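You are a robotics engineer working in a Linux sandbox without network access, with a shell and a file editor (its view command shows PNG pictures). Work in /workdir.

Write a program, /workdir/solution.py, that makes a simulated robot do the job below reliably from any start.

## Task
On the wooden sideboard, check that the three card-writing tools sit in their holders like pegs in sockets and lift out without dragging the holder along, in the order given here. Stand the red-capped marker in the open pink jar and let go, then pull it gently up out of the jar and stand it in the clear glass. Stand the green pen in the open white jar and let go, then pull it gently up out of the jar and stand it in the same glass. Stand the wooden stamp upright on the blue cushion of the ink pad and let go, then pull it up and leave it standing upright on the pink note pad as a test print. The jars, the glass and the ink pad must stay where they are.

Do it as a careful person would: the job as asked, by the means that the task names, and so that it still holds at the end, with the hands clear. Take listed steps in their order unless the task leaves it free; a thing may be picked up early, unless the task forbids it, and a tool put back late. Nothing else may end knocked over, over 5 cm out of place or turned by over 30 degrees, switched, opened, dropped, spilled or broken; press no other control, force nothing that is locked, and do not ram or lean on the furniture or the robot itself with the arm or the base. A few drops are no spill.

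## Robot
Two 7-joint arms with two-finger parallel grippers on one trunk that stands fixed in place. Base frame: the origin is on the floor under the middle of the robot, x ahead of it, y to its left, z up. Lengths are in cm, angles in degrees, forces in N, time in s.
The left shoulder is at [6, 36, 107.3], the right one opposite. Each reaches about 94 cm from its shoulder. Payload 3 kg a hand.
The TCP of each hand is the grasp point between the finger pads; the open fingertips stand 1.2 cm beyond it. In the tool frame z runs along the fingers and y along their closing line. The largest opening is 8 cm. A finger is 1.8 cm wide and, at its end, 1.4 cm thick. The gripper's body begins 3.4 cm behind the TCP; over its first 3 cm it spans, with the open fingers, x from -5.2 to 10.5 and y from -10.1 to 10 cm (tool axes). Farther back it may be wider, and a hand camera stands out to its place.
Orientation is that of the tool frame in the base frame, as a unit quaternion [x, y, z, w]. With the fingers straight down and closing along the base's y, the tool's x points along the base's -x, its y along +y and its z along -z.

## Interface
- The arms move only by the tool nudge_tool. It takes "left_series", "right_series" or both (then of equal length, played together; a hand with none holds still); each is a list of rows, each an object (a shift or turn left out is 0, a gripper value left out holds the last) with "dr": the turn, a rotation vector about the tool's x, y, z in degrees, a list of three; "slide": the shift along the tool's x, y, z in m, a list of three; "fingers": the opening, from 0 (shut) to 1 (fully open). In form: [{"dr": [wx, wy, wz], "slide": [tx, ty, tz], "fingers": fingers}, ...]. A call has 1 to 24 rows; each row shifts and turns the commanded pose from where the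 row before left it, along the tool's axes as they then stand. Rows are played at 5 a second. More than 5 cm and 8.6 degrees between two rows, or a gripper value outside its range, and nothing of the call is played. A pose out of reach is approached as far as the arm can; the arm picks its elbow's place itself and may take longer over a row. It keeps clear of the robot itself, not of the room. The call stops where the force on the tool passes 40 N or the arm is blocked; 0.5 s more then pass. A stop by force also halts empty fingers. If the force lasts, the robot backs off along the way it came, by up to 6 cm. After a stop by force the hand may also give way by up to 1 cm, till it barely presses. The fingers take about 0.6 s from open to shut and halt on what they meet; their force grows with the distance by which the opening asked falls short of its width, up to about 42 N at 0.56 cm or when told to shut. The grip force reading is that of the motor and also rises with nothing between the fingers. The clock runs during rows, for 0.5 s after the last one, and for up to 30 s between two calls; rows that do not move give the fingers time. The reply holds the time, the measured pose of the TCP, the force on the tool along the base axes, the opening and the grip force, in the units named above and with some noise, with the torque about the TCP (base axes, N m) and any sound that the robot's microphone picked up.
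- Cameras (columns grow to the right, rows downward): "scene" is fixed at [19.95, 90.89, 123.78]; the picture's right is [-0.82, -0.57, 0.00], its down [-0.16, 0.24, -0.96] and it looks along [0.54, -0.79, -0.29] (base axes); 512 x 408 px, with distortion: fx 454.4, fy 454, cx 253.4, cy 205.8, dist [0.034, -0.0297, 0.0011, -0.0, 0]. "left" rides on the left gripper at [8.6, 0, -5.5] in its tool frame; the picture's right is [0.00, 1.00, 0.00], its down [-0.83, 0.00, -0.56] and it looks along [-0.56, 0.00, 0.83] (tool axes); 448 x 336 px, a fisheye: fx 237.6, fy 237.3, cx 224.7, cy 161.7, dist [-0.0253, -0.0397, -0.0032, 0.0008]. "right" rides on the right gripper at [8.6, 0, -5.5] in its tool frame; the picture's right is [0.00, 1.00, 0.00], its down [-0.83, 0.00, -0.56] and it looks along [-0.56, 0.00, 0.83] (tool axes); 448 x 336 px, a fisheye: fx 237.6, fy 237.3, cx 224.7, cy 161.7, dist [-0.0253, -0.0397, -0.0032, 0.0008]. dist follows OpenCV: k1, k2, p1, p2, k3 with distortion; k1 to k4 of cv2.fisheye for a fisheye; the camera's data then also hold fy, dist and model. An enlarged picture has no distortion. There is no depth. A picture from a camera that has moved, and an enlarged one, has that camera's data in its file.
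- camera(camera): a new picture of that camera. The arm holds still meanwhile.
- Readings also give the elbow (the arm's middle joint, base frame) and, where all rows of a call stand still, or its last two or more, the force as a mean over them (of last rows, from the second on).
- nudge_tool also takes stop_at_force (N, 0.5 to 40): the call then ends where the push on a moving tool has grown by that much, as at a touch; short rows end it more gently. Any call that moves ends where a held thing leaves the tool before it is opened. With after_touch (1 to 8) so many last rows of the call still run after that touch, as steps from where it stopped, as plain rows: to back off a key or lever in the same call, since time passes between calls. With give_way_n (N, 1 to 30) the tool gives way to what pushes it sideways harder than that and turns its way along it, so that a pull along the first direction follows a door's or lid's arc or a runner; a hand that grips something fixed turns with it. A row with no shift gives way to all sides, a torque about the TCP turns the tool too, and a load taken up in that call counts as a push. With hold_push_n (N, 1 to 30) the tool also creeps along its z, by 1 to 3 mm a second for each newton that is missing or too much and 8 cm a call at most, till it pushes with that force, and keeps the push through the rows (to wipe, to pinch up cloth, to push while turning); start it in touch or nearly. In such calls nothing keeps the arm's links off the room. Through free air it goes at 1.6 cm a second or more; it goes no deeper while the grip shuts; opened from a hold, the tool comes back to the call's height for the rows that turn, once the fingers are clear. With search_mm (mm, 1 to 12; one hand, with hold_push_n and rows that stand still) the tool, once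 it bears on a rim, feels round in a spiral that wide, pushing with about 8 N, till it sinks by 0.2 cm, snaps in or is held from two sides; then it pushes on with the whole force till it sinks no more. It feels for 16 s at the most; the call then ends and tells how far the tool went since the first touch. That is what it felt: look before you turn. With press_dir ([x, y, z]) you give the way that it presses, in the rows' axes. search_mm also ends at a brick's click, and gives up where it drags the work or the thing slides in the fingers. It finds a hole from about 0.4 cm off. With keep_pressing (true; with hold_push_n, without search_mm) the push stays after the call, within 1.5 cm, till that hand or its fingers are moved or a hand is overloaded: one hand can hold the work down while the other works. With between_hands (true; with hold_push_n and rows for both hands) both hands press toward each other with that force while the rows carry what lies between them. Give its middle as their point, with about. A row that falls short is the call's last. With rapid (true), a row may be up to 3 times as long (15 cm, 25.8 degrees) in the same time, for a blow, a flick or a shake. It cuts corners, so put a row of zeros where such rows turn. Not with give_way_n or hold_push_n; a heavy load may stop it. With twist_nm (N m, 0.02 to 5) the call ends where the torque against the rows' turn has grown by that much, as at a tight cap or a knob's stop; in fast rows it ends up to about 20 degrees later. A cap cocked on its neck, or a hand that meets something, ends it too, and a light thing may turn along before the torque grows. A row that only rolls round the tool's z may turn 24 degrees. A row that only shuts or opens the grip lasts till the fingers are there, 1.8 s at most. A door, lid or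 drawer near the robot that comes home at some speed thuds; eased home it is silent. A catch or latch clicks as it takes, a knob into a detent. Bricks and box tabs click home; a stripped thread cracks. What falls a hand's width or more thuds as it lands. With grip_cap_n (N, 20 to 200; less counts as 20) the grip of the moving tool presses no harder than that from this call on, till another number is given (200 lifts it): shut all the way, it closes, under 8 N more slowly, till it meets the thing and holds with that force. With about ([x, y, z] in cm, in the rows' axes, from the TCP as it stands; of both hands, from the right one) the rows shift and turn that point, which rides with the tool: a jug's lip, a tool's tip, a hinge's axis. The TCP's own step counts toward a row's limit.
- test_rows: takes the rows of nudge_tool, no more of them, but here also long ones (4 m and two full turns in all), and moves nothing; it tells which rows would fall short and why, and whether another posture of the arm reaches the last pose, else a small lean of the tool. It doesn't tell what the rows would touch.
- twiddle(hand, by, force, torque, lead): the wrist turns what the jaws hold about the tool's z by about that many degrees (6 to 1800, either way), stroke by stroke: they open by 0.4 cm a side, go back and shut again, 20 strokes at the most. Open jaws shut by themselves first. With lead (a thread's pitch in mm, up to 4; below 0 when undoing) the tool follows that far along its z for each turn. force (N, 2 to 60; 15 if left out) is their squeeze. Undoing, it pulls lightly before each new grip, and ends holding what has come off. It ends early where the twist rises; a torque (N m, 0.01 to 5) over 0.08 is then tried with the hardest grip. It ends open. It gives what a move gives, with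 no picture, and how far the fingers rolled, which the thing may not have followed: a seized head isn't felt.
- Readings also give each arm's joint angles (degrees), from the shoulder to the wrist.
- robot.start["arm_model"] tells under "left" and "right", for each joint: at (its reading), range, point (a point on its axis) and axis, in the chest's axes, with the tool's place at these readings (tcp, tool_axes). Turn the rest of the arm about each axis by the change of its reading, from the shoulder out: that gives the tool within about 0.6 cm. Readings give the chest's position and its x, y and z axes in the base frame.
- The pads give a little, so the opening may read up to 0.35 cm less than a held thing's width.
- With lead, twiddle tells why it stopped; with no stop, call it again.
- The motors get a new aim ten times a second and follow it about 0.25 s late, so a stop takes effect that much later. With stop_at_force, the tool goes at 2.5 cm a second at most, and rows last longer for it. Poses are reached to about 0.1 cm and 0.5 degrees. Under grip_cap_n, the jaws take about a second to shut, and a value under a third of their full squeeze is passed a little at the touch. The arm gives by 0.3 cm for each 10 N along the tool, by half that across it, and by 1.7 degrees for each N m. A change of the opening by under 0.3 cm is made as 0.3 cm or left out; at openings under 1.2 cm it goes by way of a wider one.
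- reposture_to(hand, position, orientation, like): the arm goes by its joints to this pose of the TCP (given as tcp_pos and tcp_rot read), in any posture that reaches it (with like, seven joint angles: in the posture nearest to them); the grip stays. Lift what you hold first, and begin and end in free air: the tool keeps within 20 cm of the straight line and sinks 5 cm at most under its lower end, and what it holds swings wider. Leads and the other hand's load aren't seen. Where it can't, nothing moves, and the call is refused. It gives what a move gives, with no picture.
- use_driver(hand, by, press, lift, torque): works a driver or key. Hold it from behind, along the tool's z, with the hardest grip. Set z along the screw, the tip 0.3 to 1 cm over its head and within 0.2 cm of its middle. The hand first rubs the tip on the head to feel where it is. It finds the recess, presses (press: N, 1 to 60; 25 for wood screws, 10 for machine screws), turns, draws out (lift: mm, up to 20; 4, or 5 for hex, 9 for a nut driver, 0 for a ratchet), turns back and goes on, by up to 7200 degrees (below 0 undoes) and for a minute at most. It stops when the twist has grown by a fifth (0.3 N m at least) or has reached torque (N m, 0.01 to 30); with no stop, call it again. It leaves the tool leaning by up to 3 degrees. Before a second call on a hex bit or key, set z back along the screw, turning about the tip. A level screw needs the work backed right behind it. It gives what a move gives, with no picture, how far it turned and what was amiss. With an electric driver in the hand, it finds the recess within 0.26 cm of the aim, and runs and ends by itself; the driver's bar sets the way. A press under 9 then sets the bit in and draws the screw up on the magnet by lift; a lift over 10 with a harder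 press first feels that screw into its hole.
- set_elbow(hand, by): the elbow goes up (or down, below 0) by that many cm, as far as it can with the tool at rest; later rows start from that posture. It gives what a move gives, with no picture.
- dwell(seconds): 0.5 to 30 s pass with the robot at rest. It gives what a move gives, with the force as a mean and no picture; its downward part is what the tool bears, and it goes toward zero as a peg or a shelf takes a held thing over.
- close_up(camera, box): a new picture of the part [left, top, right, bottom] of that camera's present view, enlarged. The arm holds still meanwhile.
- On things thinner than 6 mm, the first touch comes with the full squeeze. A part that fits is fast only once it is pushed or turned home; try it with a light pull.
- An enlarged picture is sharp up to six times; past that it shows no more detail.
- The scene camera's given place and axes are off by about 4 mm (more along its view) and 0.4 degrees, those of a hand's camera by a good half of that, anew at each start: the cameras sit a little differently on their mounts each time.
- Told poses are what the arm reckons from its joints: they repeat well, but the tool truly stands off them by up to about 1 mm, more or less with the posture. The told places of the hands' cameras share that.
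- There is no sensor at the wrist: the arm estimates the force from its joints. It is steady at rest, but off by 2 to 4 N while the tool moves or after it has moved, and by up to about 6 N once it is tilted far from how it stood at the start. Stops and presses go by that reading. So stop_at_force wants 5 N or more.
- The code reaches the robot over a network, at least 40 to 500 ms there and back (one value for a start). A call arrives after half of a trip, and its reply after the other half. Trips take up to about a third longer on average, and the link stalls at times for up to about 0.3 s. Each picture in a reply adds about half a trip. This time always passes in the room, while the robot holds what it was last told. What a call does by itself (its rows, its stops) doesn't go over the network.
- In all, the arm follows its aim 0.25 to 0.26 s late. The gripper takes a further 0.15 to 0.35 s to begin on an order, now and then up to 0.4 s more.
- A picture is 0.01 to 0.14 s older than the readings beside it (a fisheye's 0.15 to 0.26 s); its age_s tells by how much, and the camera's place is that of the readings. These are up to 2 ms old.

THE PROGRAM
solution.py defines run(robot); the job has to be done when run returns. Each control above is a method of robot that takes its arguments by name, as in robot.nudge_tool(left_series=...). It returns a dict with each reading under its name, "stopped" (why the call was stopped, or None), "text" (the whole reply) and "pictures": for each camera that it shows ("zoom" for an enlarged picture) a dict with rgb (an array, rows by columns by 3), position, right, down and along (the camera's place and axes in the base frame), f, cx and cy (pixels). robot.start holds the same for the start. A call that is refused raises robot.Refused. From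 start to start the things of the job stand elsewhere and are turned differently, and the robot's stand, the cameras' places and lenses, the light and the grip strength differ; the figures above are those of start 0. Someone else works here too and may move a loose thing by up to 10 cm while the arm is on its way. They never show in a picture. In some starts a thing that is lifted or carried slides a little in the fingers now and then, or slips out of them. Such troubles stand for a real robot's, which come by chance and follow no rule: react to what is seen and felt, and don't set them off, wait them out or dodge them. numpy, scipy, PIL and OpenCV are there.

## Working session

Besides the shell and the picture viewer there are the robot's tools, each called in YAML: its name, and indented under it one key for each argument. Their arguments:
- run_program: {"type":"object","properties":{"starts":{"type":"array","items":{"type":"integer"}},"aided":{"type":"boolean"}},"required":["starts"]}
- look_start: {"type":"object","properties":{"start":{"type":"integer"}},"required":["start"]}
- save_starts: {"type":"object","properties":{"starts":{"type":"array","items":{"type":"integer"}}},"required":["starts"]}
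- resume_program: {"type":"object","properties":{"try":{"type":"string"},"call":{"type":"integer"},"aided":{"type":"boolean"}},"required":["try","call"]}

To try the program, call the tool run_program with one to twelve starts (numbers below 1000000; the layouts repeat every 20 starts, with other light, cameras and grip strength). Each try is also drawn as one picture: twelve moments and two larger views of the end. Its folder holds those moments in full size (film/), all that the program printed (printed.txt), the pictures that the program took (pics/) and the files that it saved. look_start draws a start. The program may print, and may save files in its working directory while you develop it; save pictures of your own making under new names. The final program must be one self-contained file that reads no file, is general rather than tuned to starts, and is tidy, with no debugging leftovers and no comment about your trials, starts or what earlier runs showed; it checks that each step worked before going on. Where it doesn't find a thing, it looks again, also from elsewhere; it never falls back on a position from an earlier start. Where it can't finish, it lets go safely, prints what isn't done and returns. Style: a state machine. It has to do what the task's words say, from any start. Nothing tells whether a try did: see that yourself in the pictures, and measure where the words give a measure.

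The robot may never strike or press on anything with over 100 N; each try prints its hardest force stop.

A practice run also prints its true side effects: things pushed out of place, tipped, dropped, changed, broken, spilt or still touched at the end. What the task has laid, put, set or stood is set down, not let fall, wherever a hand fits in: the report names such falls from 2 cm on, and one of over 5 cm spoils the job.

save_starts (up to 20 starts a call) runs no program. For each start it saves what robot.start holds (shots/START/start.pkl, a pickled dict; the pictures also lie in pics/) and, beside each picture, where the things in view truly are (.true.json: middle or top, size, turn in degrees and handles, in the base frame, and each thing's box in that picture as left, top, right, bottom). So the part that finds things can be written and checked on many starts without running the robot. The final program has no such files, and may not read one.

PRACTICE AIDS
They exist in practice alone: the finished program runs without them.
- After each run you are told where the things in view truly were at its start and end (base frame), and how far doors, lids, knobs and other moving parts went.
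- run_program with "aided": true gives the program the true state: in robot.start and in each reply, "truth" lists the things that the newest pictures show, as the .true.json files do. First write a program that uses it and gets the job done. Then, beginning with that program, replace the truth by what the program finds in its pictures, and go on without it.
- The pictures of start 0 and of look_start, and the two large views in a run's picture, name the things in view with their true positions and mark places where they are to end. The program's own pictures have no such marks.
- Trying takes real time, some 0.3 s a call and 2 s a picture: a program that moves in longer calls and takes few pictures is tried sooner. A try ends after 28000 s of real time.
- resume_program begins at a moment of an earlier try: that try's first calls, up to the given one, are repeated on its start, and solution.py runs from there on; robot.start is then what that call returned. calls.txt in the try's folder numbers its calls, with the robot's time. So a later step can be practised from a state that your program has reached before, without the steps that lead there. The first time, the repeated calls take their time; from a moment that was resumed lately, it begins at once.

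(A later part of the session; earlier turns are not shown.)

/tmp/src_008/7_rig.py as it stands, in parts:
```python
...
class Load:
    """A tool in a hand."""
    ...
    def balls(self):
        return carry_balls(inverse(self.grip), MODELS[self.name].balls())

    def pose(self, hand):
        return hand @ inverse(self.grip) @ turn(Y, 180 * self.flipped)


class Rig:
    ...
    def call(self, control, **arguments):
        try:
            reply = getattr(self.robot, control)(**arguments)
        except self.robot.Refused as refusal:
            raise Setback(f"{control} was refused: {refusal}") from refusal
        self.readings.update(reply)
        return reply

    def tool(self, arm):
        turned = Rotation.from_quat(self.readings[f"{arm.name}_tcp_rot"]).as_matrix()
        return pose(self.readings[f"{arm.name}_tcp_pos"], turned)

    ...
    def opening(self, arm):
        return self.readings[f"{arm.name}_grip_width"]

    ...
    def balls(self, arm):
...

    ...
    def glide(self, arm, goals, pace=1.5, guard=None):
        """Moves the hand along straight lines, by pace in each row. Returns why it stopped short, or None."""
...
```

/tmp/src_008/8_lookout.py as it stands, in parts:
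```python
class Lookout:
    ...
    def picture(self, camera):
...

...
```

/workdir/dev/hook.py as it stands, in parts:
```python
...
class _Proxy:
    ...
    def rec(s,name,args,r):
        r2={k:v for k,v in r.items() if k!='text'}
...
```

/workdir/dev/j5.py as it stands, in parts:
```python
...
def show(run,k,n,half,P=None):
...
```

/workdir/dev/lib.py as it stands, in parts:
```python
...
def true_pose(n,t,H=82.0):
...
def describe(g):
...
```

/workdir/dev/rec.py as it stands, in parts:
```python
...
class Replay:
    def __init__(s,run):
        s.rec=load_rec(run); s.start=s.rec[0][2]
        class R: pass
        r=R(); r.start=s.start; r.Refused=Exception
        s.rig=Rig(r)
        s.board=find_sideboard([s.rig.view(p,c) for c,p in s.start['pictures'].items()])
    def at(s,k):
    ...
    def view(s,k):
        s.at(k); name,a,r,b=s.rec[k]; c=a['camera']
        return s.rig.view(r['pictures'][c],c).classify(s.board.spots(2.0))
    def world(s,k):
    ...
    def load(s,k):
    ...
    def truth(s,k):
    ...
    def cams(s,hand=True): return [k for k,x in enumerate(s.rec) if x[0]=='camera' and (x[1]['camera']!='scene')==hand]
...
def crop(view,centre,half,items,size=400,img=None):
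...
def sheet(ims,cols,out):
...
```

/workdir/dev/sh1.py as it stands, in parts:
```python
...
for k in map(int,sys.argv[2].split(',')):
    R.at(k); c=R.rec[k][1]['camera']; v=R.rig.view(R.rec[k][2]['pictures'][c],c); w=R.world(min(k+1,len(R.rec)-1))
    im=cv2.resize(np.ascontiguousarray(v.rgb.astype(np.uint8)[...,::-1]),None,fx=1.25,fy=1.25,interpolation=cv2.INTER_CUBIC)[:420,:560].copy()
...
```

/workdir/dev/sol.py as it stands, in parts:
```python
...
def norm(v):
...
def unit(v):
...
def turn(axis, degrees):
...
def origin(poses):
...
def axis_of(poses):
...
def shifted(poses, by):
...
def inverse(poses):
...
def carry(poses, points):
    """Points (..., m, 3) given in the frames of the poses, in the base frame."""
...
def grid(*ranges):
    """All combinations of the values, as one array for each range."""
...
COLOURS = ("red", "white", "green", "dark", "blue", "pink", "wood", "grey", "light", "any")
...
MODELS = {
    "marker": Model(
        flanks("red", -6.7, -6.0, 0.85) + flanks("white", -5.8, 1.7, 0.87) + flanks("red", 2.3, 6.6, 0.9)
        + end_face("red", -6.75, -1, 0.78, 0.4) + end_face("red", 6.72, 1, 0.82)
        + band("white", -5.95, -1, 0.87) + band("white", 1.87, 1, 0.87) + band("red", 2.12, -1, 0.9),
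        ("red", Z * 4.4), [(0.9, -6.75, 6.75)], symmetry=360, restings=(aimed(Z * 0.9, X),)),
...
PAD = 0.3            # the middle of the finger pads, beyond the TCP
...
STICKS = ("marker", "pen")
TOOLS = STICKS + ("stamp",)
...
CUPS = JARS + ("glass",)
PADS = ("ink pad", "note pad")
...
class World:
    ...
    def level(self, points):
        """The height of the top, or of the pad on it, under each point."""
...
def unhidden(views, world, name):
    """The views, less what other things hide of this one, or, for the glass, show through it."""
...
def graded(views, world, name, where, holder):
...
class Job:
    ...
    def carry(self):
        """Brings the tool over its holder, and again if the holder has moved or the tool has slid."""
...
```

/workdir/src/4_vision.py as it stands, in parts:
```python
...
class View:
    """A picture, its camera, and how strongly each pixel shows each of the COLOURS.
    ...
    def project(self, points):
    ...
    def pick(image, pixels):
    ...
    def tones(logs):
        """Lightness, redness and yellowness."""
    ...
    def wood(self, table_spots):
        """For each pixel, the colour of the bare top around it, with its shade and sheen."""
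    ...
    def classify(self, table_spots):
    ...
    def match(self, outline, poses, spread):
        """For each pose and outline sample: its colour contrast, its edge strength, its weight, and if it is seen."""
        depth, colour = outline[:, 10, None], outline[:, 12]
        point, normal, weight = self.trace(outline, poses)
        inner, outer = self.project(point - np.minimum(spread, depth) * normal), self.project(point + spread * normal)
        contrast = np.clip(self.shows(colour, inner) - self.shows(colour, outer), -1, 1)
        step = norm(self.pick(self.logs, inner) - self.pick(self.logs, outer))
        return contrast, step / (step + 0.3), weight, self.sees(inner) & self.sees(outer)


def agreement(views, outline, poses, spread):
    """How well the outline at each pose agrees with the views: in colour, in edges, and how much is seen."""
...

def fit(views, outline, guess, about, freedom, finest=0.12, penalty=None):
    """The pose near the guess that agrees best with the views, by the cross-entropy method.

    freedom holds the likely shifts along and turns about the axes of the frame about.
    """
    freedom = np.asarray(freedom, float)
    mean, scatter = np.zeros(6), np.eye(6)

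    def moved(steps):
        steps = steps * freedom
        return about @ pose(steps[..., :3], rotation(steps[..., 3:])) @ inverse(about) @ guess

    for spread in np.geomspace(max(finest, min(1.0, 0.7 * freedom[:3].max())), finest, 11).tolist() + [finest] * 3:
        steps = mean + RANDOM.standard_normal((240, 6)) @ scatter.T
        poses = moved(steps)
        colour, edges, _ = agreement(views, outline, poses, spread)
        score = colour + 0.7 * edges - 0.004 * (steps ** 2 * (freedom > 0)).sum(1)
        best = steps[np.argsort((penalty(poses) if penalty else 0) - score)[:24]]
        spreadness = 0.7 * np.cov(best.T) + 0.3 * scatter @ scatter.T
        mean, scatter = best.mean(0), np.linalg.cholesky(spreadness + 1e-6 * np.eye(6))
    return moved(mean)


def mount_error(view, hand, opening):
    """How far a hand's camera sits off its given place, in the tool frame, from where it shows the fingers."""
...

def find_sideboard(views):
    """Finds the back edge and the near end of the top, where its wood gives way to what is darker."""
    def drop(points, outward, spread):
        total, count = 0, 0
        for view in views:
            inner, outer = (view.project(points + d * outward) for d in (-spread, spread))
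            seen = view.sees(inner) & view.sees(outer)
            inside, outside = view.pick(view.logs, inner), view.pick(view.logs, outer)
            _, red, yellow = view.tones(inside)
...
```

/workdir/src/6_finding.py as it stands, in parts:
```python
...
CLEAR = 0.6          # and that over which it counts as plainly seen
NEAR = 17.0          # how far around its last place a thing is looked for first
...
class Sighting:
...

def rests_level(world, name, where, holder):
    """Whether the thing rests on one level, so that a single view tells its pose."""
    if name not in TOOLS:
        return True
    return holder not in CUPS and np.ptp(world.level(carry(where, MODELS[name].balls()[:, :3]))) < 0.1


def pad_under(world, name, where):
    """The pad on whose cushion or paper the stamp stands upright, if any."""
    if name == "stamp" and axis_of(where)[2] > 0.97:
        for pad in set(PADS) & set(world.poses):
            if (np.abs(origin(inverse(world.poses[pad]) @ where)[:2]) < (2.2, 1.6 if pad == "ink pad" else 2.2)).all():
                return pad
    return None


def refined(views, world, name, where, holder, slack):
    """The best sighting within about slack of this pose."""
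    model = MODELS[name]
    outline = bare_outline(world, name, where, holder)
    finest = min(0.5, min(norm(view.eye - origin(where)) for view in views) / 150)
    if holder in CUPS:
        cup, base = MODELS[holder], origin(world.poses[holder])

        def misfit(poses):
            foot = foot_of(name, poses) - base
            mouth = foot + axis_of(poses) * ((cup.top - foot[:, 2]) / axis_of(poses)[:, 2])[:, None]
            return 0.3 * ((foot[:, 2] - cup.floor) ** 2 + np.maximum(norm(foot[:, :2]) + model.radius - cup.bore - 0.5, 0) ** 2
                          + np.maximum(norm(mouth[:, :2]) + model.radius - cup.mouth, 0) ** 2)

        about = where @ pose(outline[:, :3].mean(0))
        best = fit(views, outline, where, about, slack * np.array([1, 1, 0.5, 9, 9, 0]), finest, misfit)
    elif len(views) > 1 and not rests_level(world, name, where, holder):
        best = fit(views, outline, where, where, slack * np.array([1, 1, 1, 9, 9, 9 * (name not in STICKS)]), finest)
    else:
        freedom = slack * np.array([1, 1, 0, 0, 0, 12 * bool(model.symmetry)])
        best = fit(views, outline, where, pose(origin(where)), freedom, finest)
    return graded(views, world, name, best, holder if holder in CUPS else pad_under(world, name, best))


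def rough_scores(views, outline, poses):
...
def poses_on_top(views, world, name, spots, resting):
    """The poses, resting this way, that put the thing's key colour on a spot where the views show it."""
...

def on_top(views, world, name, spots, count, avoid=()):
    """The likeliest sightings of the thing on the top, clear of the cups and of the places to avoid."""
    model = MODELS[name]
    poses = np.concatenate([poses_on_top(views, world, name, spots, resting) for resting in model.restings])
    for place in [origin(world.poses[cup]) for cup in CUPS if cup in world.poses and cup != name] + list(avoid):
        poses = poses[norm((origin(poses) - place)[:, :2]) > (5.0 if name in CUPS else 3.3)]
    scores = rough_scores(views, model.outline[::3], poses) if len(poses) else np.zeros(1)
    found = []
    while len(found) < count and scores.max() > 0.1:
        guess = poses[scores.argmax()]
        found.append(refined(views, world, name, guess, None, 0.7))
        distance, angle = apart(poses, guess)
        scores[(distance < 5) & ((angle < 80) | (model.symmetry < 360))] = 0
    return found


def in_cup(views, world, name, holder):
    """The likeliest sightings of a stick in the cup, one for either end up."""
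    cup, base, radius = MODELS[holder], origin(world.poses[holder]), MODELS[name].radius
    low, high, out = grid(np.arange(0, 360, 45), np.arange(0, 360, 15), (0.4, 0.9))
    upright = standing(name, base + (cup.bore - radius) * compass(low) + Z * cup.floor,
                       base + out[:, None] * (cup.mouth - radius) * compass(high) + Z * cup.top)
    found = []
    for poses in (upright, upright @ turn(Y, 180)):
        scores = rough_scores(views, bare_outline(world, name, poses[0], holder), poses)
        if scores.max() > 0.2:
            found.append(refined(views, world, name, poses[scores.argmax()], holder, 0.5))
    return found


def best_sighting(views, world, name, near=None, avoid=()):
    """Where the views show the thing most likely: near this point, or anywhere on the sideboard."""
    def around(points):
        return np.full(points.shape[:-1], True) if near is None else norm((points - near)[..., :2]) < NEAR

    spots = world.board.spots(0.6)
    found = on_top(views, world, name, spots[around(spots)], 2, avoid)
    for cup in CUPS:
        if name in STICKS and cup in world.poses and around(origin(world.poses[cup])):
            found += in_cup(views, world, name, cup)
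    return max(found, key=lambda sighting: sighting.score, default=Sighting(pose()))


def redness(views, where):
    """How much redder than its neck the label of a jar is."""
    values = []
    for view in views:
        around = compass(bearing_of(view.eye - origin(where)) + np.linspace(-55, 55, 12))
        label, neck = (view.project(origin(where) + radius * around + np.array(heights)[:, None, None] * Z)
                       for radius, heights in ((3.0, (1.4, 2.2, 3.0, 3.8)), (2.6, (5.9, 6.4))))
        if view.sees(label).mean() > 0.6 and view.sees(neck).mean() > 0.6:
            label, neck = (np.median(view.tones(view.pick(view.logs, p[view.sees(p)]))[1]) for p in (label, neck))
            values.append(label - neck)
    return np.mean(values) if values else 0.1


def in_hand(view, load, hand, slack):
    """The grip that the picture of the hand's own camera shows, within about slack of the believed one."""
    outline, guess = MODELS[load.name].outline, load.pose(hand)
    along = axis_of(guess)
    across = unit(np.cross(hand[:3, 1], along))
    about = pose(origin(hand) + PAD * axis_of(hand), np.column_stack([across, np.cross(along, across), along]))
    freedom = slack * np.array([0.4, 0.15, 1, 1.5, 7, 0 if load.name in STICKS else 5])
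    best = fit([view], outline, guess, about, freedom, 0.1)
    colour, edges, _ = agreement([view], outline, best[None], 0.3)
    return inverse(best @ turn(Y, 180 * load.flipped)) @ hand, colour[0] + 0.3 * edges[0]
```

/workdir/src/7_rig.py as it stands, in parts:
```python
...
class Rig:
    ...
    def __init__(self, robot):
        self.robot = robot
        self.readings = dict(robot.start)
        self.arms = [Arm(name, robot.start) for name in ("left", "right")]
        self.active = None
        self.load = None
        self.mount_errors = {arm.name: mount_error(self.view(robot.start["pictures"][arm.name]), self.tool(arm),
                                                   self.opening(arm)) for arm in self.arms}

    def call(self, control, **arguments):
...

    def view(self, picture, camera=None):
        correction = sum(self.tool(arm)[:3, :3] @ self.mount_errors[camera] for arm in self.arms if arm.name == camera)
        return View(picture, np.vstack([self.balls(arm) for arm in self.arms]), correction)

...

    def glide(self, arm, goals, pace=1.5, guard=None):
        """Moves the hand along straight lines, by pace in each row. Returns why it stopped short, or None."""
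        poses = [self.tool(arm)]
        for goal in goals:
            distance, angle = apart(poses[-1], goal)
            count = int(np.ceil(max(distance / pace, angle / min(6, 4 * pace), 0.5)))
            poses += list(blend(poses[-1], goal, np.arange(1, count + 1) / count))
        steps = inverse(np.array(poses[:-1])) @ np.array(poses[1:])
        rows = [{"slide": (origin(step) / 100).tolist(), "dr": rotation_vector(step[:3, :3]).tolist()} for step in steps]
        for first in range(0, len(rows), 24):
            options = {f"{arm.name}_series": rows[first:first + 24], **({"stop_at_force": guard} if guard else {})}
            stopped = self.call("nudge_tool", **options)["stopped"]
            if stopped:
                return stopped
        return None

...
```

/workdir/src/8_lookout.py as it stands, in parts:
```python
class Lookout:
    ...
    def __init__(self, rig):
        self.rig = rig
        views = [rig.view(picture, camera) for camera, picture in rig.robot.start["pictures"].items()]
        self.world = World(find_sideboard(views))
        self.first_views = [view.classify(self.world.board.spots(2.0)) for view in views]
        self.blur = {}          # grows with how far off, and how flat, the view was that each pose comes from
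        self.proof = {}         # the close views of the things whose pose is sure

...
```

View /workdir/dev/t.png

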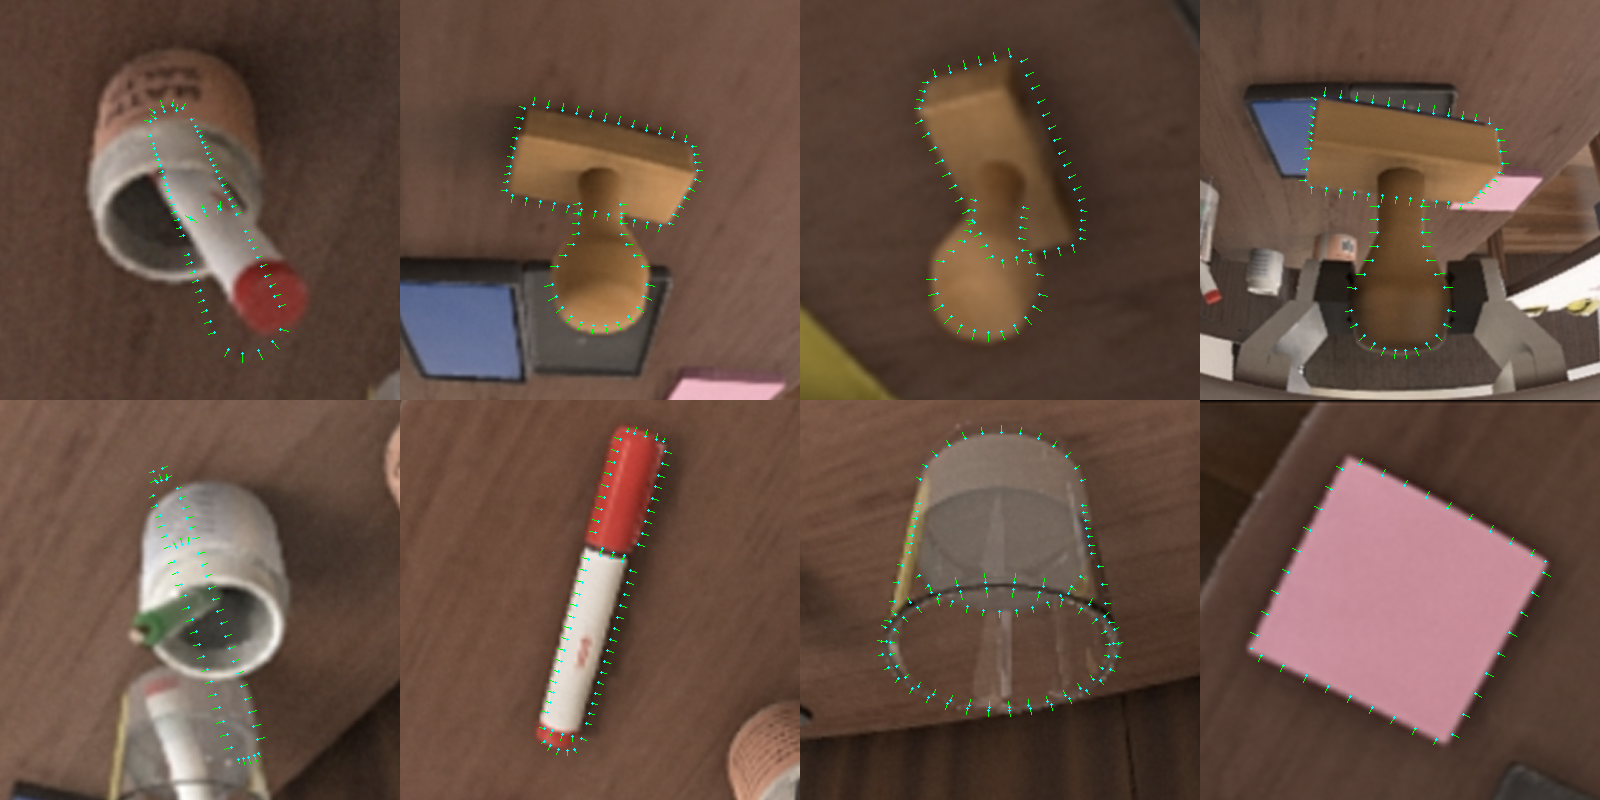

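```bash
cd /workdir && python3 - <<'EOF'
def sub(p,pairs):
    s=open(p).read()
    for a,b in pairs:
        if isinstance(a,tuple):
            i=s.index(a[0]); j=s.index(a[1],i) if a[1] else len(s); s=s[:i]+b+s[j:]
        else:
            assert s.count(a)==1,(p,a,s.count(a)); s=s.replace(a,b)
    open(p,'w').write(s)
open('dev/sub.py','w').write('''def sub(p,pairs):
    p='/workdir/'+p; s=open(p).read()
    for a,b in pairs:
        if isinstance(a,tuple):
            i=s.index(a[0]); j=s.index(a[1],i) if a[1] else len(s); s=s[:i]+b+s[j:]
        else:
            assert s.count(a)==1,(p,a,s.count(a)); s=s.replace(a,b)
    open(p,'w').write(s)
''')
sub('src/4_vision.py',[
('''        inner, outer = self.project(point - np''','''        spread = max(spread, 1.5 * norm(origin(poses) - self.eye).min() / self.picture["f"])
        inner, outer = self.project(point - np'''),
('def fit(views, outline, guess, about, freedom, finest=0.12, penalty=None):','def fit(views, outline, guess, about, freedom, penalty=None):'),
('''    for spread in np.geomspace(max(finest, min(1.0, 0.7 * freedom[:3].max())), finest, 11).tolist() + [finest] * 3:''',
 '''    for spread in np.maximum(0.7 * freedom[:3].max() * 0.85 ** np.arange(14), 0.1):'''),
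('''        spreadness = 0.7 * np.cov(best.T) + 0.3 * scatter @ scatter.T
        mean, scatter = best.mean(0), np.linalg.cholesky(spreadness + 1e-6 * np.eye(6))''',
'''        covariance = 0.7 * np.cov(best.T) + 0.3 * scatter @ scatter.T
        mean, scatter = best.mean(0), np.linalg.cholesky(covariance + 1e-6 * np.eye(6))'''),
('''def find_sideboard(views):''','''def aim_error(view, known):
    """How far a fixed camera seems to sit off its given place, from where it shows things at known poses."""
    errors = 0.1 * np.stack(grid(*[np.arange(-18, 19)] * 2), -1) @ view.axes[:2]
    scores = sum(np.add(*agreement([view], MODELS[name].outline, shifted(where, -errors), 0.3)[:2])
                 for name, where in known.items())
    return errors[np.argmax(scores - 0.05 * norm(errors))]


def find_sideboard(views):'''),
])
sub('src/6_finding.py',[
(('def rests_level','def pad_under'),'''def rests_level(world, name, where, holder):
    """Whether the thing rests in its usual way on one level, so that a single view tells its pose."""
    if name not in TOOLS:
        return True
    usual = abs(axis_of(where)[2] - axis_of(MODELS[name].restings[0])[2]) < 0.02
    return usual and holder not in CUPS and np.ptp(world.level(carry(where, MODELS[name].balls()[:, :3]))) < 0.1


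'''),
('''    finest = min(0.5, min(norm(view.eye - origin(where)) for view in views) / 150)\n''',''),
('9, 9, 0]), finest, misfit)','9, 9, 0]), misfit)'),
('(name not in STICKS)]), finest)','(name not in STICKS)]))'),
('pose(origin(where)), freedom, finest)','pose(origin(where)), freedom)'),
(('def on_top(','def in_cup('),'''def on_top(views, world, name, spots, avoid):
    """The likeliest sightings of the thing on the top, clear of the cups and of the places to avoid."""
    model, guesses = MODELS[name], []
    for resting in model.restings:
        poses = poses_on_top(views, world, name, spots, resting)
        for place in [origin(world.poses[cup]) for cup in CUPS if cup in world.poses and cup != name] + list(avoid):
            poses = poses[norm((origin(poses) - place)[:, :2]) > (5.0 if name in CUPS else 3.3)]
        scores = rough_scores(views, model.outline[::3], poses) if len(poses) else []
        for _ in range(min(3, len(poses))):
            guess = poses[scores.argmax()]
            guesses.append((scores.max(), guess))
            distance = norm(origin(poses) - origin(guess))
            scores[(distance < 2.5) & ((axis_of(poses) @ axis_of(guess)) > 0.8)] = 0
    least = max([0.1] + [0.7 * score for score, _ in guesses])
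    return [refined(views, world, name, guess, None, 0.7) for score, guess in guesses if score > least]


'''),
(('def best_sighting(','def redness('),'''def best_sighting(views, world, name, near=None, avoid=()):
    """Where the views show the thing most likely: near this point, or anywhere on the sideboard."""
    def distance(points):
        return np.zeros(points.shape[:-1]) if near is None else norm((points - near)[..., :2])

    spots = world.board.spots(0.6)
    found = on_top(views, world, name, spots[distance(spots) < NEAR], avoid)
    for cup in CUPS:
        if name in STICKS and cup in world.poses and distance(origin(world.poses[cup])) < NEAR:
            found += in_cup(views, world, name, cup)
    return max(found, key=lambda one: one.score - 0.012 * distance(origin(one.pose)), default=Sighting(pose()))


'''),
(('def in_hand(',None),'''def in_hand(views, load, hand):
    """The grip that the views show. The believed one is kept unless another fits clearly better."""
    outline, believed = MODELS[load.name].outline, load.pose(hand)
    along = axis_of(believed)
    across = unit(np.cross(hand[:3, 1], along))
    pinch = pose(origin(hand) + PAD * axis_of(hand), np.column_stack([across, np.cross(along, across), along]))

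    def settled(guess, freedom):
        best = fit(views, outline, guess, pinch, freedom)
        return np.dot((1, 0.5), agreement(views, outline, best[None], 0.15)[:2])[0], best

    slides, tilts = grid(np.arange(-10, 10.1, 0.5) * (1 if load.name in STICKS else 0.1), np.arange(-48, 49, 4))
    others = pinch @ turn(Y, tilts) @ pose(np.outer(slides, Z)) @ inverse(pinch) @ believed
    rival = others[np.argmax(rough_scores(views, outline, others) - 0.03 * np.abs(slides) - 0.003 * np.abs(tilts))]
    freedom = [0.25, 0.06, 0.5, 0.6, 4, 0] if load.name in STICKS else [0.25, 0.06, 0.4, 2.5, 4, 4]
    kept, _ = settled(believed, [0.06, 0.06, 0.1, 0.4, 0.5, 0.5])
    score, best = max(settled(believed, freedom), settled(rival, freedom), key=lambda result: result[0])
    if score < max(CLEAR, kept + 0.08):
        return load.grip
    return inverse(best @ turn(Y, 180 * load.flipped)) @ hand


'''),
])
sub('src/7_rig.py',[
('''        self.mount_errors = {arm.name: mount_error(self.view(robot.start["pictures"][arm.name]), self.tool(arm),
                                                   self.opening(arm)) for arm in self.arms}
''','''        self.camera_errors = dict.fromkeys(robot.start["pictures"], np.zeros(3))
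        for arm in self.arms:
            view = self.view(robot.start["pictures"], arm.name)
            self.camera_errors[arm.name] = mount_error(view, self.tool(arm), self.opening(arm))
'''),
(('    def view(self','    def glide('),'''    def view(self, pictures, camera):
        mounts = {arm.name: self.tool(arm) for arm in self.arms}
        correction = mounts.get(camera, pose())[:3, :3] @ self.camera_errors[camera]
        return View(pictures[camera], np.vstack([self.balls(arm) for arm in self.arms]), correction)

    def photo(self, camera):
        return self.view(self.call("camera", camera=camera)["pictures"], camera)

'''),
])
sub('src/8_lookout.py',[
('''[rig.view(picture, camera) for camera, picture in rig.robot.start["pictures"].items()]''','''[rig.view(rig.robot.start["pictures"], camera) for camera in ("scene", "left", "right")]'''),
])
import re
for f in ('dev/rec.py','dev/cupset.py','dev/sh1.py','dev/j2.py'):
    s=open(f).read()
    s=s.replace("rig.view(r['pictures'][c],c)","rig.view(r['pictures'],c)").replace("s.rig.view(p,c) for c,p","s.rig.view(s.start['pictures'],c) for c,p").replace("rig.view(p,c)","rig.view(st['pictures'],c)").replace("R.rec[k][2]['pictures'][c],c","R.rec[k][2]['pictures'],c")
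    open(f,'w').write(s)
EOF
cd dev; export OMP_NUM_THREADS=1
cat > h1.py <<'EOF'
from rec import *
# in-hand fits: from the planned grip, and from disturbed beliefs; hand camera alone vs with the scene camera
for run in sys.argv[1:]:
    R=Replay(run); T=R.truth(0); sv=R.rig.view(R.start['pictures'],'scene').classify(R.board.spots(2.0))
    k0=[k for k in R.cams()][5]
    err=aim_error(sv,{n:true_pose(n,T[n]) for n in CUPS}); R.rig.camera_errors['scene']=err; print(run,'scene error',err.round(1))
    first=None; last=None;cnt=0
    for k in R.cams():
        ld=R.load(k)
        if not ld: first=None; continue
        if first is None or R.load(k-1) is None or last is None or any(R.load(i) is None for i in range(last,k)): first=ld.grip; cnt=0
        last=k
        if R.rec[k+1][0]!='camera' or R.rec[k-1][0]=='nudge_tool' and cnt: continue
        cnt+=1
        if cnt!=2: continue
        v=R.view(k); s=R.view(k+1); hand=R.rig.tool(ld.arm); T=R.truth(k+1); n=ld.name
        def E(g):
            P=Load(ld.arm,n,g,ld.flipped).pose(hand); c=origin(P) if n!='stamp' else carry(P,np.array([[0,0,3.85]]))[0]
            return norm(c-T[n]['centre'])
        out='c%d %s %s plan %.1f |'%(k,n,describe(first),E(first))
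        for views in ([v],[v,s]):
            for dz,tilt in ((0,0),(1,0),(-.7,10),(0,-8),(0,20)):
                g=pose([0,0,dz*(.4 if n=='stamp' else 1)])@first@pose(PAD*Z)@turn(Y,tilt)@pose(-PAD*Z)
                r=in_hand(views,Load(ld.arm,n,g,ld.flipped),hand)
                foot=lambda g:origin(hand@inverse(g)@pose(Z*MODELS[n].bottom))
                d=foot(r)-foot(first); ax=axis_of(hand@inverse(first))
                out+=' %.1f/%.1f%s'%(E(r),norm(np.cross(d,ax)),'k' if r is g else ' ')
            out+=' |'
        print(out,flush=True)
EOF
python3 h1.py 008_start1 008_start2 008_start5 > /tmp/a.txt & python3 h1.py 008_start3 008_start4 008_start6 > /tmp/b.txt; wait; cat /tmp/a.txt /tmp/b.txt
```

```text
008_start1 scene error [ 0.4 -0.2  1. ]
c33 marker s4.6 b60 plan 0.2 | 0.5/0.9  0.5/0.9  0.5/0.9  0.6/1.3  0.5/0.8  | 0.2/0.0k 0.2/0.1  0.2/0.1  0.2/0.0  0.2/0.0  |
c159 marker s4.8 b0 plan 2.4 | 0.3/0.9  0.3/0.9  0.3/0.9  0.3/0.9  0.3/0.9  | 0.1/0.9  0.2/0.9  0.1/0.9  0.1/0.9  0.1/0.9  |
c196 marker s4.8 b25 plan 0.2 | 0.2/0.0k 0.1/0.1  0.1/0.1  0.1/0.1  0.1/0.1  | 0.2/0.0k 0.1/0.1  0.1/0.1  0.1/0.1  0.1/0.0  |
c239 pen s4.6 b-75 plan 3.1 | 3.1/0.0k 3.5/0.0k 3.7/1.9k 2.5/1.6k 4.7/4.0k | 0.1/6.9  0.1/6.9  0.1/6.9  0.1/6.9  4.7/4.0k |
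c277 pen s4.8 b25 plan 0.4 | 0.4/0.0k 0.4/0.1  0.4/0.1  0.3/0.1  0.4/0.1  | 0.4/0.0k 0.3/0.1  0.3/0.1  0.3/0.1  0.3/0.1  |
c342 stamp s5.8 b60 plan 2.7 | 2.7/0.0k 2.6/0.0k 2.9/0.9k 2.7/0.8k 2.9/1.9k | 2.7/0.0k 2.6/0.0k 2.9/0.9k 2.7/0.8k 2.9/1.9k |
008_start2 scene error [-0.8  0.1  0.2]
c26 marker s4.6 b60 plan 0.3 | 0.3/0.0k 0.3/0.4  0.3/0.2  0.4/1.1  0.5/0.5  | 0.3/0.0k 0.3/0.6  0.3/0.6  0.3/0.6  0.3/0.6  |
c59 marker s4.8 b25 plan 0.3 | 0.3/0.0k 0.2/0.1  0.3/0.1  0.2/0.1  0.3/0.1  | 0.3/0.0k 0.3/0.1  0.3/0.2  0.3/0.1  0.3/0.1  |
c144 pen s4.6 b60 plan 0.2 | 0.4/0.5  0.4/0.5  0.4/0.5  0.4/0.5  0.4/0.4  | 0.2/0.0k 0.9/1.8  0.8/1.8  0.4/0.2  0.9/2.0  |
c177 pen s4.8 b25 plan 0.2 | 0.2/0.0k 0.1/0.5  0.1/0.5  0.2/0.5  0.1/0.5  | 0.2/0.0k 0.1/0.5  0.1/0.5  0.1/0.4  0.1/0.5  |
c208 stamp s6.3 b25 plan 0.1 | 0.1/0.0k 0.5/0.0k 0.3/0.2  0.3/0.2  0.3/0.2  | 0.1/0.0k 0.5/0.0k 0.2/0.2  0.2/0.2  0.2/0.2  |
c238 stamp s6.3 b25 plan 0.1 | 0.1/0.0k 0.4/0.0k 0.0/0.2  0.0/0.2  0.0/0.2  | 0.1/0.0k 0.4/0.0k 0.2/0.1  0.0/0.2  0.1/0.1  |
008_start5 scene error [-0.5 -0.2  0.6]
c24 marker s4.7 b52 plan 0.2 | 0.2/0.0k 0.3/0.1  0.3/0.1  0.3/0.1  0.3/0.1  | 0.2/0.0k 0.3/0.1  0.3/0.1  0.3/0.1  0.3/0.1  |
c56 marker s4.6 b-60 plan 0.4 | 0.4/0.0k 1.2/0.0k 1.3/1.8k 0.2/1.6k 2.0/3.8k | 1.4/1.7  1.4/1.7  1.4/1.6  0.2/1.6k 1.4/1.6  |
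008_start3 scene error [-0.2  0.2  0.3]
c27 marker s4.7 b45 plan 0.2 | 0.2/0.0k 0.2/0.1  0.2/0.1  0.2/0.1  0.2/0.0  | 0.2/0.0k 0.1/0.1  0.2/0.1  0.2/0.1  0.1/0.1  |
c57 marker s4.8 b25 plan 0.1 | 0.1/0.0k 0.2/0.2  0.2/0.2  0.2/0.2  0.2/0.2  | 0.1/0.0k 0.2/0.2  0.2/0.2  0.2/0.2  0.2/0.2  |
c89 pen s4.7 b52 plan 0.2 | 0.2/0.0k 0.4/0.2  0.4/0.2  0.4/0.2  0.4/0.2  | 0.2/0.0k 0.3/0.2  0.3/0.3  0.4/0.3  0.3/0.3  |
c121 pen s4.7 b45 plan 0.2 | 0.4/0.2  0.4/0.1  0.4/0.1  0.4/0.2  0.4/0.1  | 0.3/0.1  0.3/0.1  0.3/0.1  0.3/0.1  0.3/0.1  |
c161 stamp s6.3 b25 plan 0.1 | 0.1/0.0k 0.4/0.0k 0.3/0.2  0.3/0.2  0.3/0.2  | 0.1/0.0k 0.4/0.0k 0.3/0.0  0.3/0.0  0.3/0.0  |
c187 stamp s6.3 b25 plan 0.1 | 0.1/0.0k 0.5/0.0k 0.2/0.4  0.2/0.8k 0.2/0.4  | 0.1/0.0k 0.5/0.0k 0.1/0.3  0.2/0.8k 0.1/0.3  |
008_start4 scene error [-0.   0.  -0.2]
c25 marker s4.6 b80 plan 0.2 | 0.2/0.0k 0.2/0.1  0.5/0.6  0.2/0.1  0.3/0.3  | 0.2/0.0k 0.3/0.3  0.3/0.3  0.3/0.3  0.3/0.2  |
c66 marker s4.8 b25 plan 0.4 | 0.4/0.0k 0.2/0.4  0.2/0.4  0.2/0.4  0.2/0.4  | 0.4/0.0k 0.2/0.5  0.2/0.5  0.2/0.5  0.2/0.5  |
c108 pen s4.6 b60 plan 0.3 | 0.3/0.0k 0.5/0.3  0.5/0.2  0.4/0.3  0.5/0.2  | 0.3/0.0k 0.4/0.2  0.4/0.2  0.4/0.2  0.4/0.2  |
c140 pen s4.8 b0 plan 0.2 | 0.4/0.6  0.4/0.6  0.4/0.6  0.4/0.6  0.4/0.6  | 0.1/0.6  0.1/0.6  0.1/0.6  0.1/0.6  0.1/0.6  |
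c175 stamp s6.3 b25 plan 0.3 | 0.4/0.6  0.4/0.6  0.2/1.0k 0.4/0.6  0.4/0.6  | 0.3/0.0k 0.1/0.2  0.2/1.0k 0.1/0.2  0.1/0.2  |
c201 stamp s6.3 b25 plan 0.6 | 0.3/0.2  0.2/0.0k 0.3/0.2  0.3/0.2  0.3/0.2  | 0.0/0.2  0.2/0.0k 0.0/0.2  0.1/0.2  0.1/0.4  |
008_start6 scene error [ 0.4 -0.  -0.1]
c32 marker s4.7 b52 plan 0.2 | 0.2/0.0k 0.1/0.2  0.2/0.2  0.1/0.2  0.2/0.2  | 0.2/0.0k 0.2/0.2  0.2/0.2  0.2/0.2  0.2/0.2  |
c68 marker s4.7 b52 plan 0.5 | 0.5/0.0k 0.2/0.5  0.2/0.5  0.2/0.5  0.2/0.5  | 0.5/0.0k 0.3/0.5  0.3/0.5  0.3/0.5  0.3/0.5  |
c117 pen s4.7 b45 plan 0.3 | 0.3/0.3  0.3/0.3  0.3/0.3  0.3/0.3  0.3/0.3  | 0.3/0.0k 0.3/0.3  0.3/0.3  0.3/0.3  0.3/0.3  |
c173 pen s4.8 b-30 plan 0.2 | 0.2/0.0k 0.9/0.0k 1.2/1.9k 0.4/1.6k 1.8/4.0k | 0.2/0.0k 0.3/0.1  0.3/0.1  0.3/0.0  0.3/0.1  |
```

```bash
cd /workdir/dev; export OMP_NUM_THREADS=1
cat > j4.py <<'EOF'
from rec import *
names=sys.argv[1].split(',')
V=pickle.load(open('views.pkl','rb')); res={}
for tag,p,clear,eye,w,T in V:
    v=None
    for n in names:
        if n not in w.poses or n not in T: continue
        if n in TOOLS:
            if T[n]['tilt']>3 or T[n]['foot_top_z'][0]>82.2 or (p.get('model')!='fisheye' and tag[0]!='s'): continue
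        if v is None:
            v=View(p,np.zeros((0,4))); v.eye=eye; v.clear=clear.astype(np.float32); v.classify(w.board.spots(2.0))
        P=true_pose(n,T[n]); w.poses[n]=P; vs=unhidden([v],w,n); g=graded(vs,w,n,P,None)
        d=norm(eye-origin(P))
        if g.seen<0.7 or d/p['f']>0.27: continue
        s=best_sighting(vs,w,n,origin(P)+[4,3,0]); s=refined(vs,w,n,s.pose,None,0.3)
        e=norm(origin(s.pose)-origin(P)); zen=np.degrees(np.arccos(unit(eye-origin(P))[2]))
        cls='scene' if p.get('model')!='fisheye' else 'near' if d<35 and zen<56 else 'far' if zen<56 else 'flat'
        res.setdefault((n,cls),[]).append((e,s.score,g.score,tag))
for k in sorted(res):
    r=res[k]; e=np.array([x[0] for x in r]); sc=np.array([x[1] for x in r])
    print(k,len(r),'err med %.2f p90 %.2f  >1: %d'%(np.median(e),np.percentile(e,90),(e>1).sum()),'score p10 %.2f med %.2f'%(np.percentile(sc,10),np.median(sc)),[(x[3],round(float(x[0]),1),round(float(x[1]),2),round(float(x[2]),2)) for x in r if x[0]>(0.7 if k[1]=='near' else 1.5 if k[1]!='scene' else 3.5)][:5])
EOF
(python3 j4.py "pink jar,glass,note pad,ink pad" > /tmp/a.txt 2>&1 &) ; sleep 3; timeout 570 python3 j4.py "white jar,marker,pen,stamp" > /tmp/b.txt; cat /tmp/a.txt /tmp/b.txt
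```

```text
('glass', 'far') 30 err med 0.27 p90 0.41  >1: 0 score p10 0.84 med 0.99 []
('glass', 'flat') 15 err med 0.30 p90 0.88  >1: 1 score p10 0.63 med 0.81 [('6c12', 13.5, 0.54, 0.2)]
('glass', 'near') 64 err med 0.19 p90 0.44  >1: 0 score p10 0.71 med 0.96 []
('glass', 'scene') 41 err med 0.92 p90 2.97  >1: 16 score p10 0.79 med 0.92 [('s32s', 6.4, 0.45, 0.05)]
('ink pad', 'far') 73 err med 0.44 p90 0.69  >1: 0 score p10 0.76 med 0.84 []
('ink pad', 'flat') 61 err med 0.52 p90 1.08  >1: 8 score p10 0.72 med 0.97 [('0c99', 111.3, 0.0, 0.17), ('1c438', 2.2, 0.31, 0.34), ('3c94', 116.9, 0.0, 0.28)]
('ink pad', 'near') 37 err med 0.52 p90 0.78  >1: 3 score p10 0.61 med 0.85 [('0c139', 0.7, 0.76, 0.81), ('2c40', 0.8, 0.81, 0.87), ('2c224', 0.8, 0.79, 0.87), ('2c229', 2.8, 0.44, 0.93), ('3c174', 4.2, 0.46, 0.72)]
('ink pad', 'scene') 45 err med 0.89 p90 2.67  >1: 22 score p10 0.91 med 1.02 [('s46s', 3.6, 0.75, 0.07)]
('note pad', 'far') 75 err med 0.40 p90 0.73  >1: 1 score p10 1.17 med 1.25 []
('note pad', 'flat') 40 err med 1.04 p90 2.05  >1: 21 score p10 0.76 med 1.09 [('1c38', 3.9, 0.76, 0.61), ('1c229', 2.3, 1.09, 0.77), ('1c304', 1.6, 1.21, 0.74), ('1c342', 3.3, 0.83, 0.54), ('1c352', 2.0, 1.08, 0.61)]
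('note pad', 'near') 42 err med 0.34 p90 0.58  >1: 2 score p10 1.03 med 1.25 [('0c147', 1.2, 1.02, 0.63), ('1c371', 0.7, 1.24, 0.83), ('6c95', 1.2, 1.21, 0.68)]
('note pad', 'scene') 57 err med 1.32 p90 2.24  >1: 35 score p10 0.90 med 1.18 [('s32s', 12.9, 0.58, 0.23), ('s46s', 3.7, 1.24, 0.34)]
('pink jar', 'far') 62 err med 0.34 p90 0.55  >1: 0 score p10 0.82 med 0.94 []
('pink jar', 'flat') 20 err med 0.38 p90 0.74  >1: 1 score p10 0.56 med 0.70 []
('pink jar', 'near') 49 err med 0.28 p90 0.46  >1: 0 score p10 0.86 med 1.02 []
('pink jar', 'scene') 57 err med 0.96 p90 2.54  >1: 26 score p10 0.71 med 0.86 []
('marker', 'far') 50 err med 0.30 p90 0.50  >1: 0 score p10 1.11 med 1.18 []
('marker', 'flat') 1 err med 0.24 p90 0.24  >1: 0 score p10 1.11 med 1.11 []
('marker', 'near') 21 err med 0.27 p90 0.39  >1: 0 score p10 1.11 med 1.21 []
('marker', 'scene') 30 err med 0.89 p90 1.48  >1: 11 score p10 0.99 med 1.09 []
('pen', 'far') 45 err med 0.31 p90 0.47  >1: 1 score p10 0.96 med 1.13 [('1c126', 16.5, 0.46, 0.69)]
('pen', 'flat') 9 err med 0.43 p90 1.39  >1: 1 score p10 0.80 med 1.06 [('4c85', 4.2, 0.78, 0.73)]
('pen', 'near') 45 err med 0.25 p90 0.46  >1: 0 score p10 1.11 med 1.19 []
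('pen', 'scene') 29 err med 0.99 p90 2.96  >1: 13 score p10 0.90 med 1.10 [('s2s', 4.8, 0.91, 0.72), ('s28s', 5.2, 0.56, 0.4), ('s34s', 4.0, 0.94, 0.8)]
('stamp', 'far') 59 err med 0.24 p90 1.39  >1: 6 score p10 0.71 med 0.95 [('6c167', 5.9, 0.64, 0.43), ('6c173', 6.2, 0.66, 0.55), ('6c214', 6.5, 0.71, 0.52), ('s20l', 3.7, 0.81, 0.62), ('s40l', 3.7, 0.85, 0.56)]
('stamp', 'flat') 36 err med 1.56 p90 4.89  >1: 22 score p10 0.60 med 0.69 [('0c94', 4.5, 0.71, 0.69), ('0c99', 3.4, 0.7, 0.61), ('1c14', 1.7, 0.64, 0.7), ('1c33', 4.2, 0.79, 0.53), ('1c44', 2.5, 0.59, 0.55)]
('stamp', 'near') 15 err med 0.26 p90 3.85  >1: 2 score p10 0.64 med 0.87 [('1c292', 6.7, 0.79, 0.77), ('6c14', 5.9, 0.6, 0.33)]
('stamp', 'scene') 26 err med 1.11 p90 4.85  >1: 15 score p10 0.63 med 0.85 [('s12s', 5.6, 0.63, 0.55), ('s16s', 3.8, 0.79, 0.26), ('s24s', 5.0, 0.67, 0.33), ('s26s', 4.4, 0.61, 0.4), ('s32s', 4.8, 0.34, 0.33)]
('white jar', 'far') 61 err med 0.32 p90 0.72  >1: 0 score p10 0.84 med 0.96 []
('white jar', 'flat') 26 err med 0.54 p90 1.29  >1: 5 score p10 0.50 med 0.78 [('1c342', 9.7, 0.12, 0.12)]
('white jar', 'near') 68 err med 0.27 p90 0.47  >1: 0 score p10 0.95 med 1.04 []
('white jar', 'scene') 57 err med 1.13 p90 2.72  >1: 32 score p10 0.66 med 0.86 [('4c97', 4.8, 0.57, 0.21)]
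```

```bash
cd /workdir/dev; export OMP_NUM_THREADS=1
cat > j6.py <<'EOF'
from rec import *
V=pickle.load(open('views.pkl','rb')); ims=[]; bias={}
for tag,p,clear,eye,w,T in V:
    if p.get('model')!='fisheye': continue
    v=View(p,np.zeros((0,4))); v.eye=eye; v.clear=clear.astype(np.float32)
    done=False
    for n in PADS:
        P=true_pose(n,T[n]); off=eye-origin(P); zen=np.degrees(np.arccos(unit(off)[2]))
        px=v.project(origin(P))
        if norm(off)<40 and 25<zen<65 and 60<px[0]<390 and 40<px[1]<230 and tag[0]!='s':
            if not done: v.classify(w.board.spots(2.0)); done=True
            s=refined([v],w,n,P,None,.5)
            if s.score>.7 and s.seen>.9:
                e=origin(s.pose)-origin(P); u=unit(off*[1,1,0]); bias.setdefault(n,[]).append([e@u/np.tan(np.radians(zen)),*(P[:3,:3].T@e)[:2]])
    if tag in('1c292','6c14','6c173','s20l','s40l','1c33'):
        v.classify(w.board.spots(2.0)); P=true_pose('stamp',T['stamp']); w.poses['stamp']=P
        s=best_sighting([v],w,'stamp',origin(P)); c=origin(P)+3*Z; h=1800/norm(eye-c); k=COLOURS.index('wood')
        ims+=[crop(v,c,h,[(MODELS['stamp'].outline,P,(0,255,0)),(MODELS['stamp'].outline,s.pose,(0,0,255))],300),crop(v,c,h,[],300,np.repeat(v.maps[k*v.rows:(k+1)*v.rows,:,None]*255,3,2))]
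for n in bias: print(n,len(bias[n]),np.median(bias[n],0).round(2),np.std(bias[n],0).round(2))
sheet(ims,6,'t.png')
EOF
python3 j6.py
```

```text
note pad 27 [-0.44 -0.09  0.2 ] [0.27 0.35 0.43]
ink pad 33 [ 0.17 -0.19 -0.04] [0.3  0.34 0.3 ]
```

View /workdir/dev/t.png

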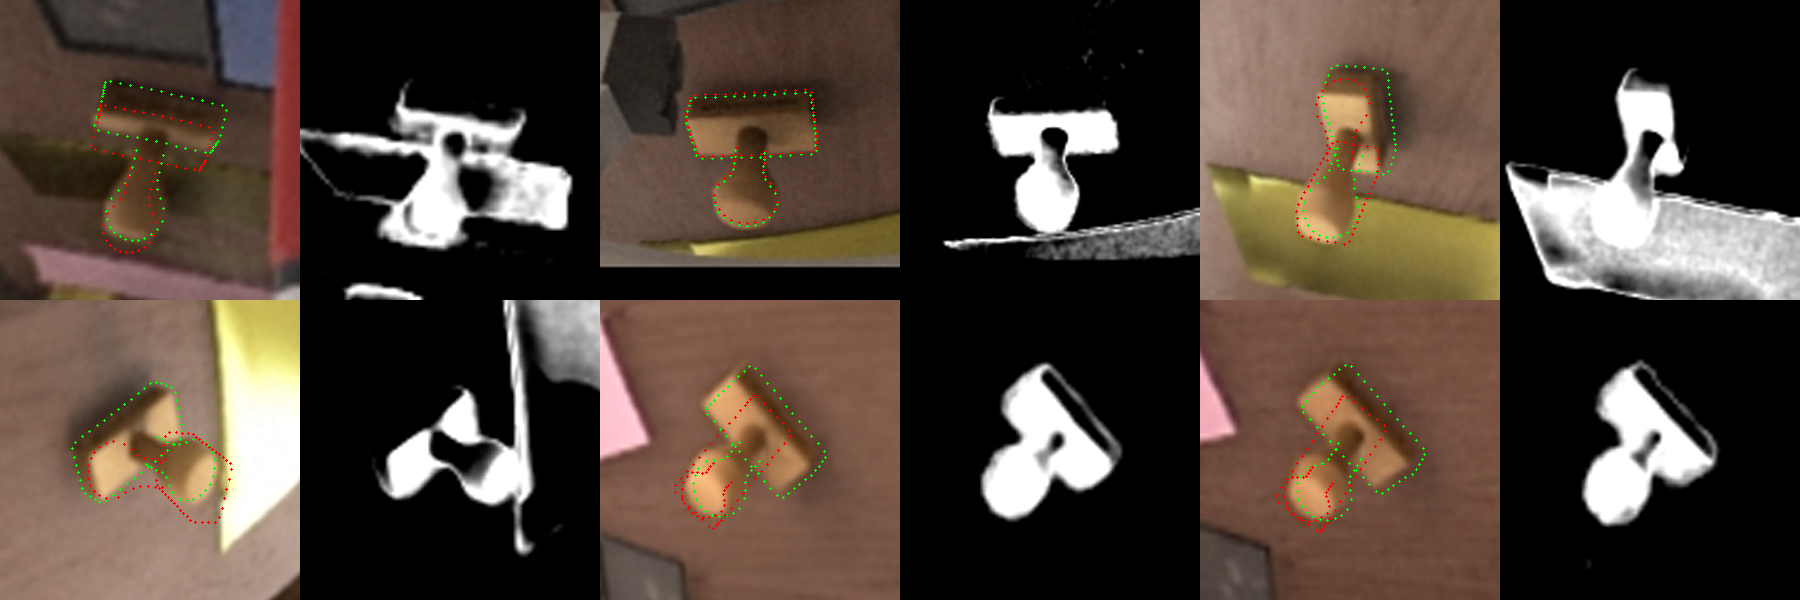

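```bash
cd /workdir/dev; export OMP_NUM_THREADS=1
cat > j7.py <<'EOF'
from rec import *
V=pickle.load(open('views.pkl','rb')); D={}
for tag,p,clear,eye,w,T in V:
    if p.get('model')!='fisheye' or T['stamp']['tilt']>2 or T['stamp']['foot_top_z'][0]>82.2: continue
    P=true_pose('stamp',T['stamp']); off=eye-origin(P)
    v=View(p,np.zeros((0,4))); v.eye=eye; v.clear=clear.astype(np.float32); px=v.project(origin(P))
    if norm(off)>48 or not(50<px[0]<400 and 30<px[1]<230): continue
    rel=v.logs-v.wood(w.board.spots(2.0)); e=carry(inverse(P),eye[None])[0]
    def add(k,pts):
        q=v.project(carry(P,np.array(pts,float))); D.setdefault(k,[]).extend(np.stack(v.tones(v.pick(rel,q)),-1))
    add('top',[[2.3,0,2.1],[-2.3,0,2.1]]); add('knob',[[0,0,6.3]]); add('neck',[[0,0,3.8]])
    if abs(unit(e)[1])>.4: add('side',[[x,1.45*np.sign(e[1]),1.2] for x in(-2,0,2)])
    if abs(unit(e)[0])>.4: add('end',[[3.1*np.sign(e[0]),0,1.2]])
    add('table',[[4.2*np.sign(e[0]),0,0],[0,2.6*np.sign(e[1]),0],[2,2.6*np.sign(e[1]),0]])
    l,r,y=v.tones(rel); m=(y>.25)&(r<-.12)&(v.clear>0)&(l>-.4)
    if m.sum()>400: D.setdefault('yellow',[]).extend(np.stack([l[m],r[m],y[m]],-1)[::200])
for k,a in D.items(): print(k,len(a),*['%s %s'%(n,np.percentile(np.array(a)[:,i],[5,25,50,75,95]).round(2)) for i,n in enumerate('LRY')])
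EOF
python3 j7.py
```

```text
top 90 L [0.12 0.32 0.43 0.51 0.58] R [-0.08 -0.04 -0.02 -0.    0.05] Y [0.14 0.18 0.2  0.21 0.27]
knob 45 L [-0.25  0.01  0.47  0.56  0.66] R [-0.09 -0.03  0.    0.04  0.09] Y [0.18 0.2  0.22 0.25 0.33]
neck 45 L [-0.51 -0.3   0.21  0.4   0.56] R [-0.03 -0.    0.03  0.1   0.17] Y [0.19 0.23 0.27 0.32 0.41]
side 39 L [-0.87 -0.62 -0.46 -0.32 -0.1 ] R [0.01 0.04 0.1  0.11 0.16] Y [0.13 0.25 0.3  0.34 0.4 ]
table 135 L [-0.38 -0.17 -0.09 -0.05  0.02] R [-0.02 -0.    0.01  0.02  0.05] Y [-0.02 -0.01  0.    0.01  0.05]
yellow 1135 L [-0.09  0.18  0.33  0.44  0.59] R [-0.19 -0.16 -0.15 -0.14 -0.13] Y [0.45 0.59 0.63 0.66 0.71]
end 19 L [-0.72 -0.54 -0.33  0.21  0.37] R [-0.01  0.01  0.07  0.12  0.16] Y [0.22 0.23 0.27 0.34 0.42]
```

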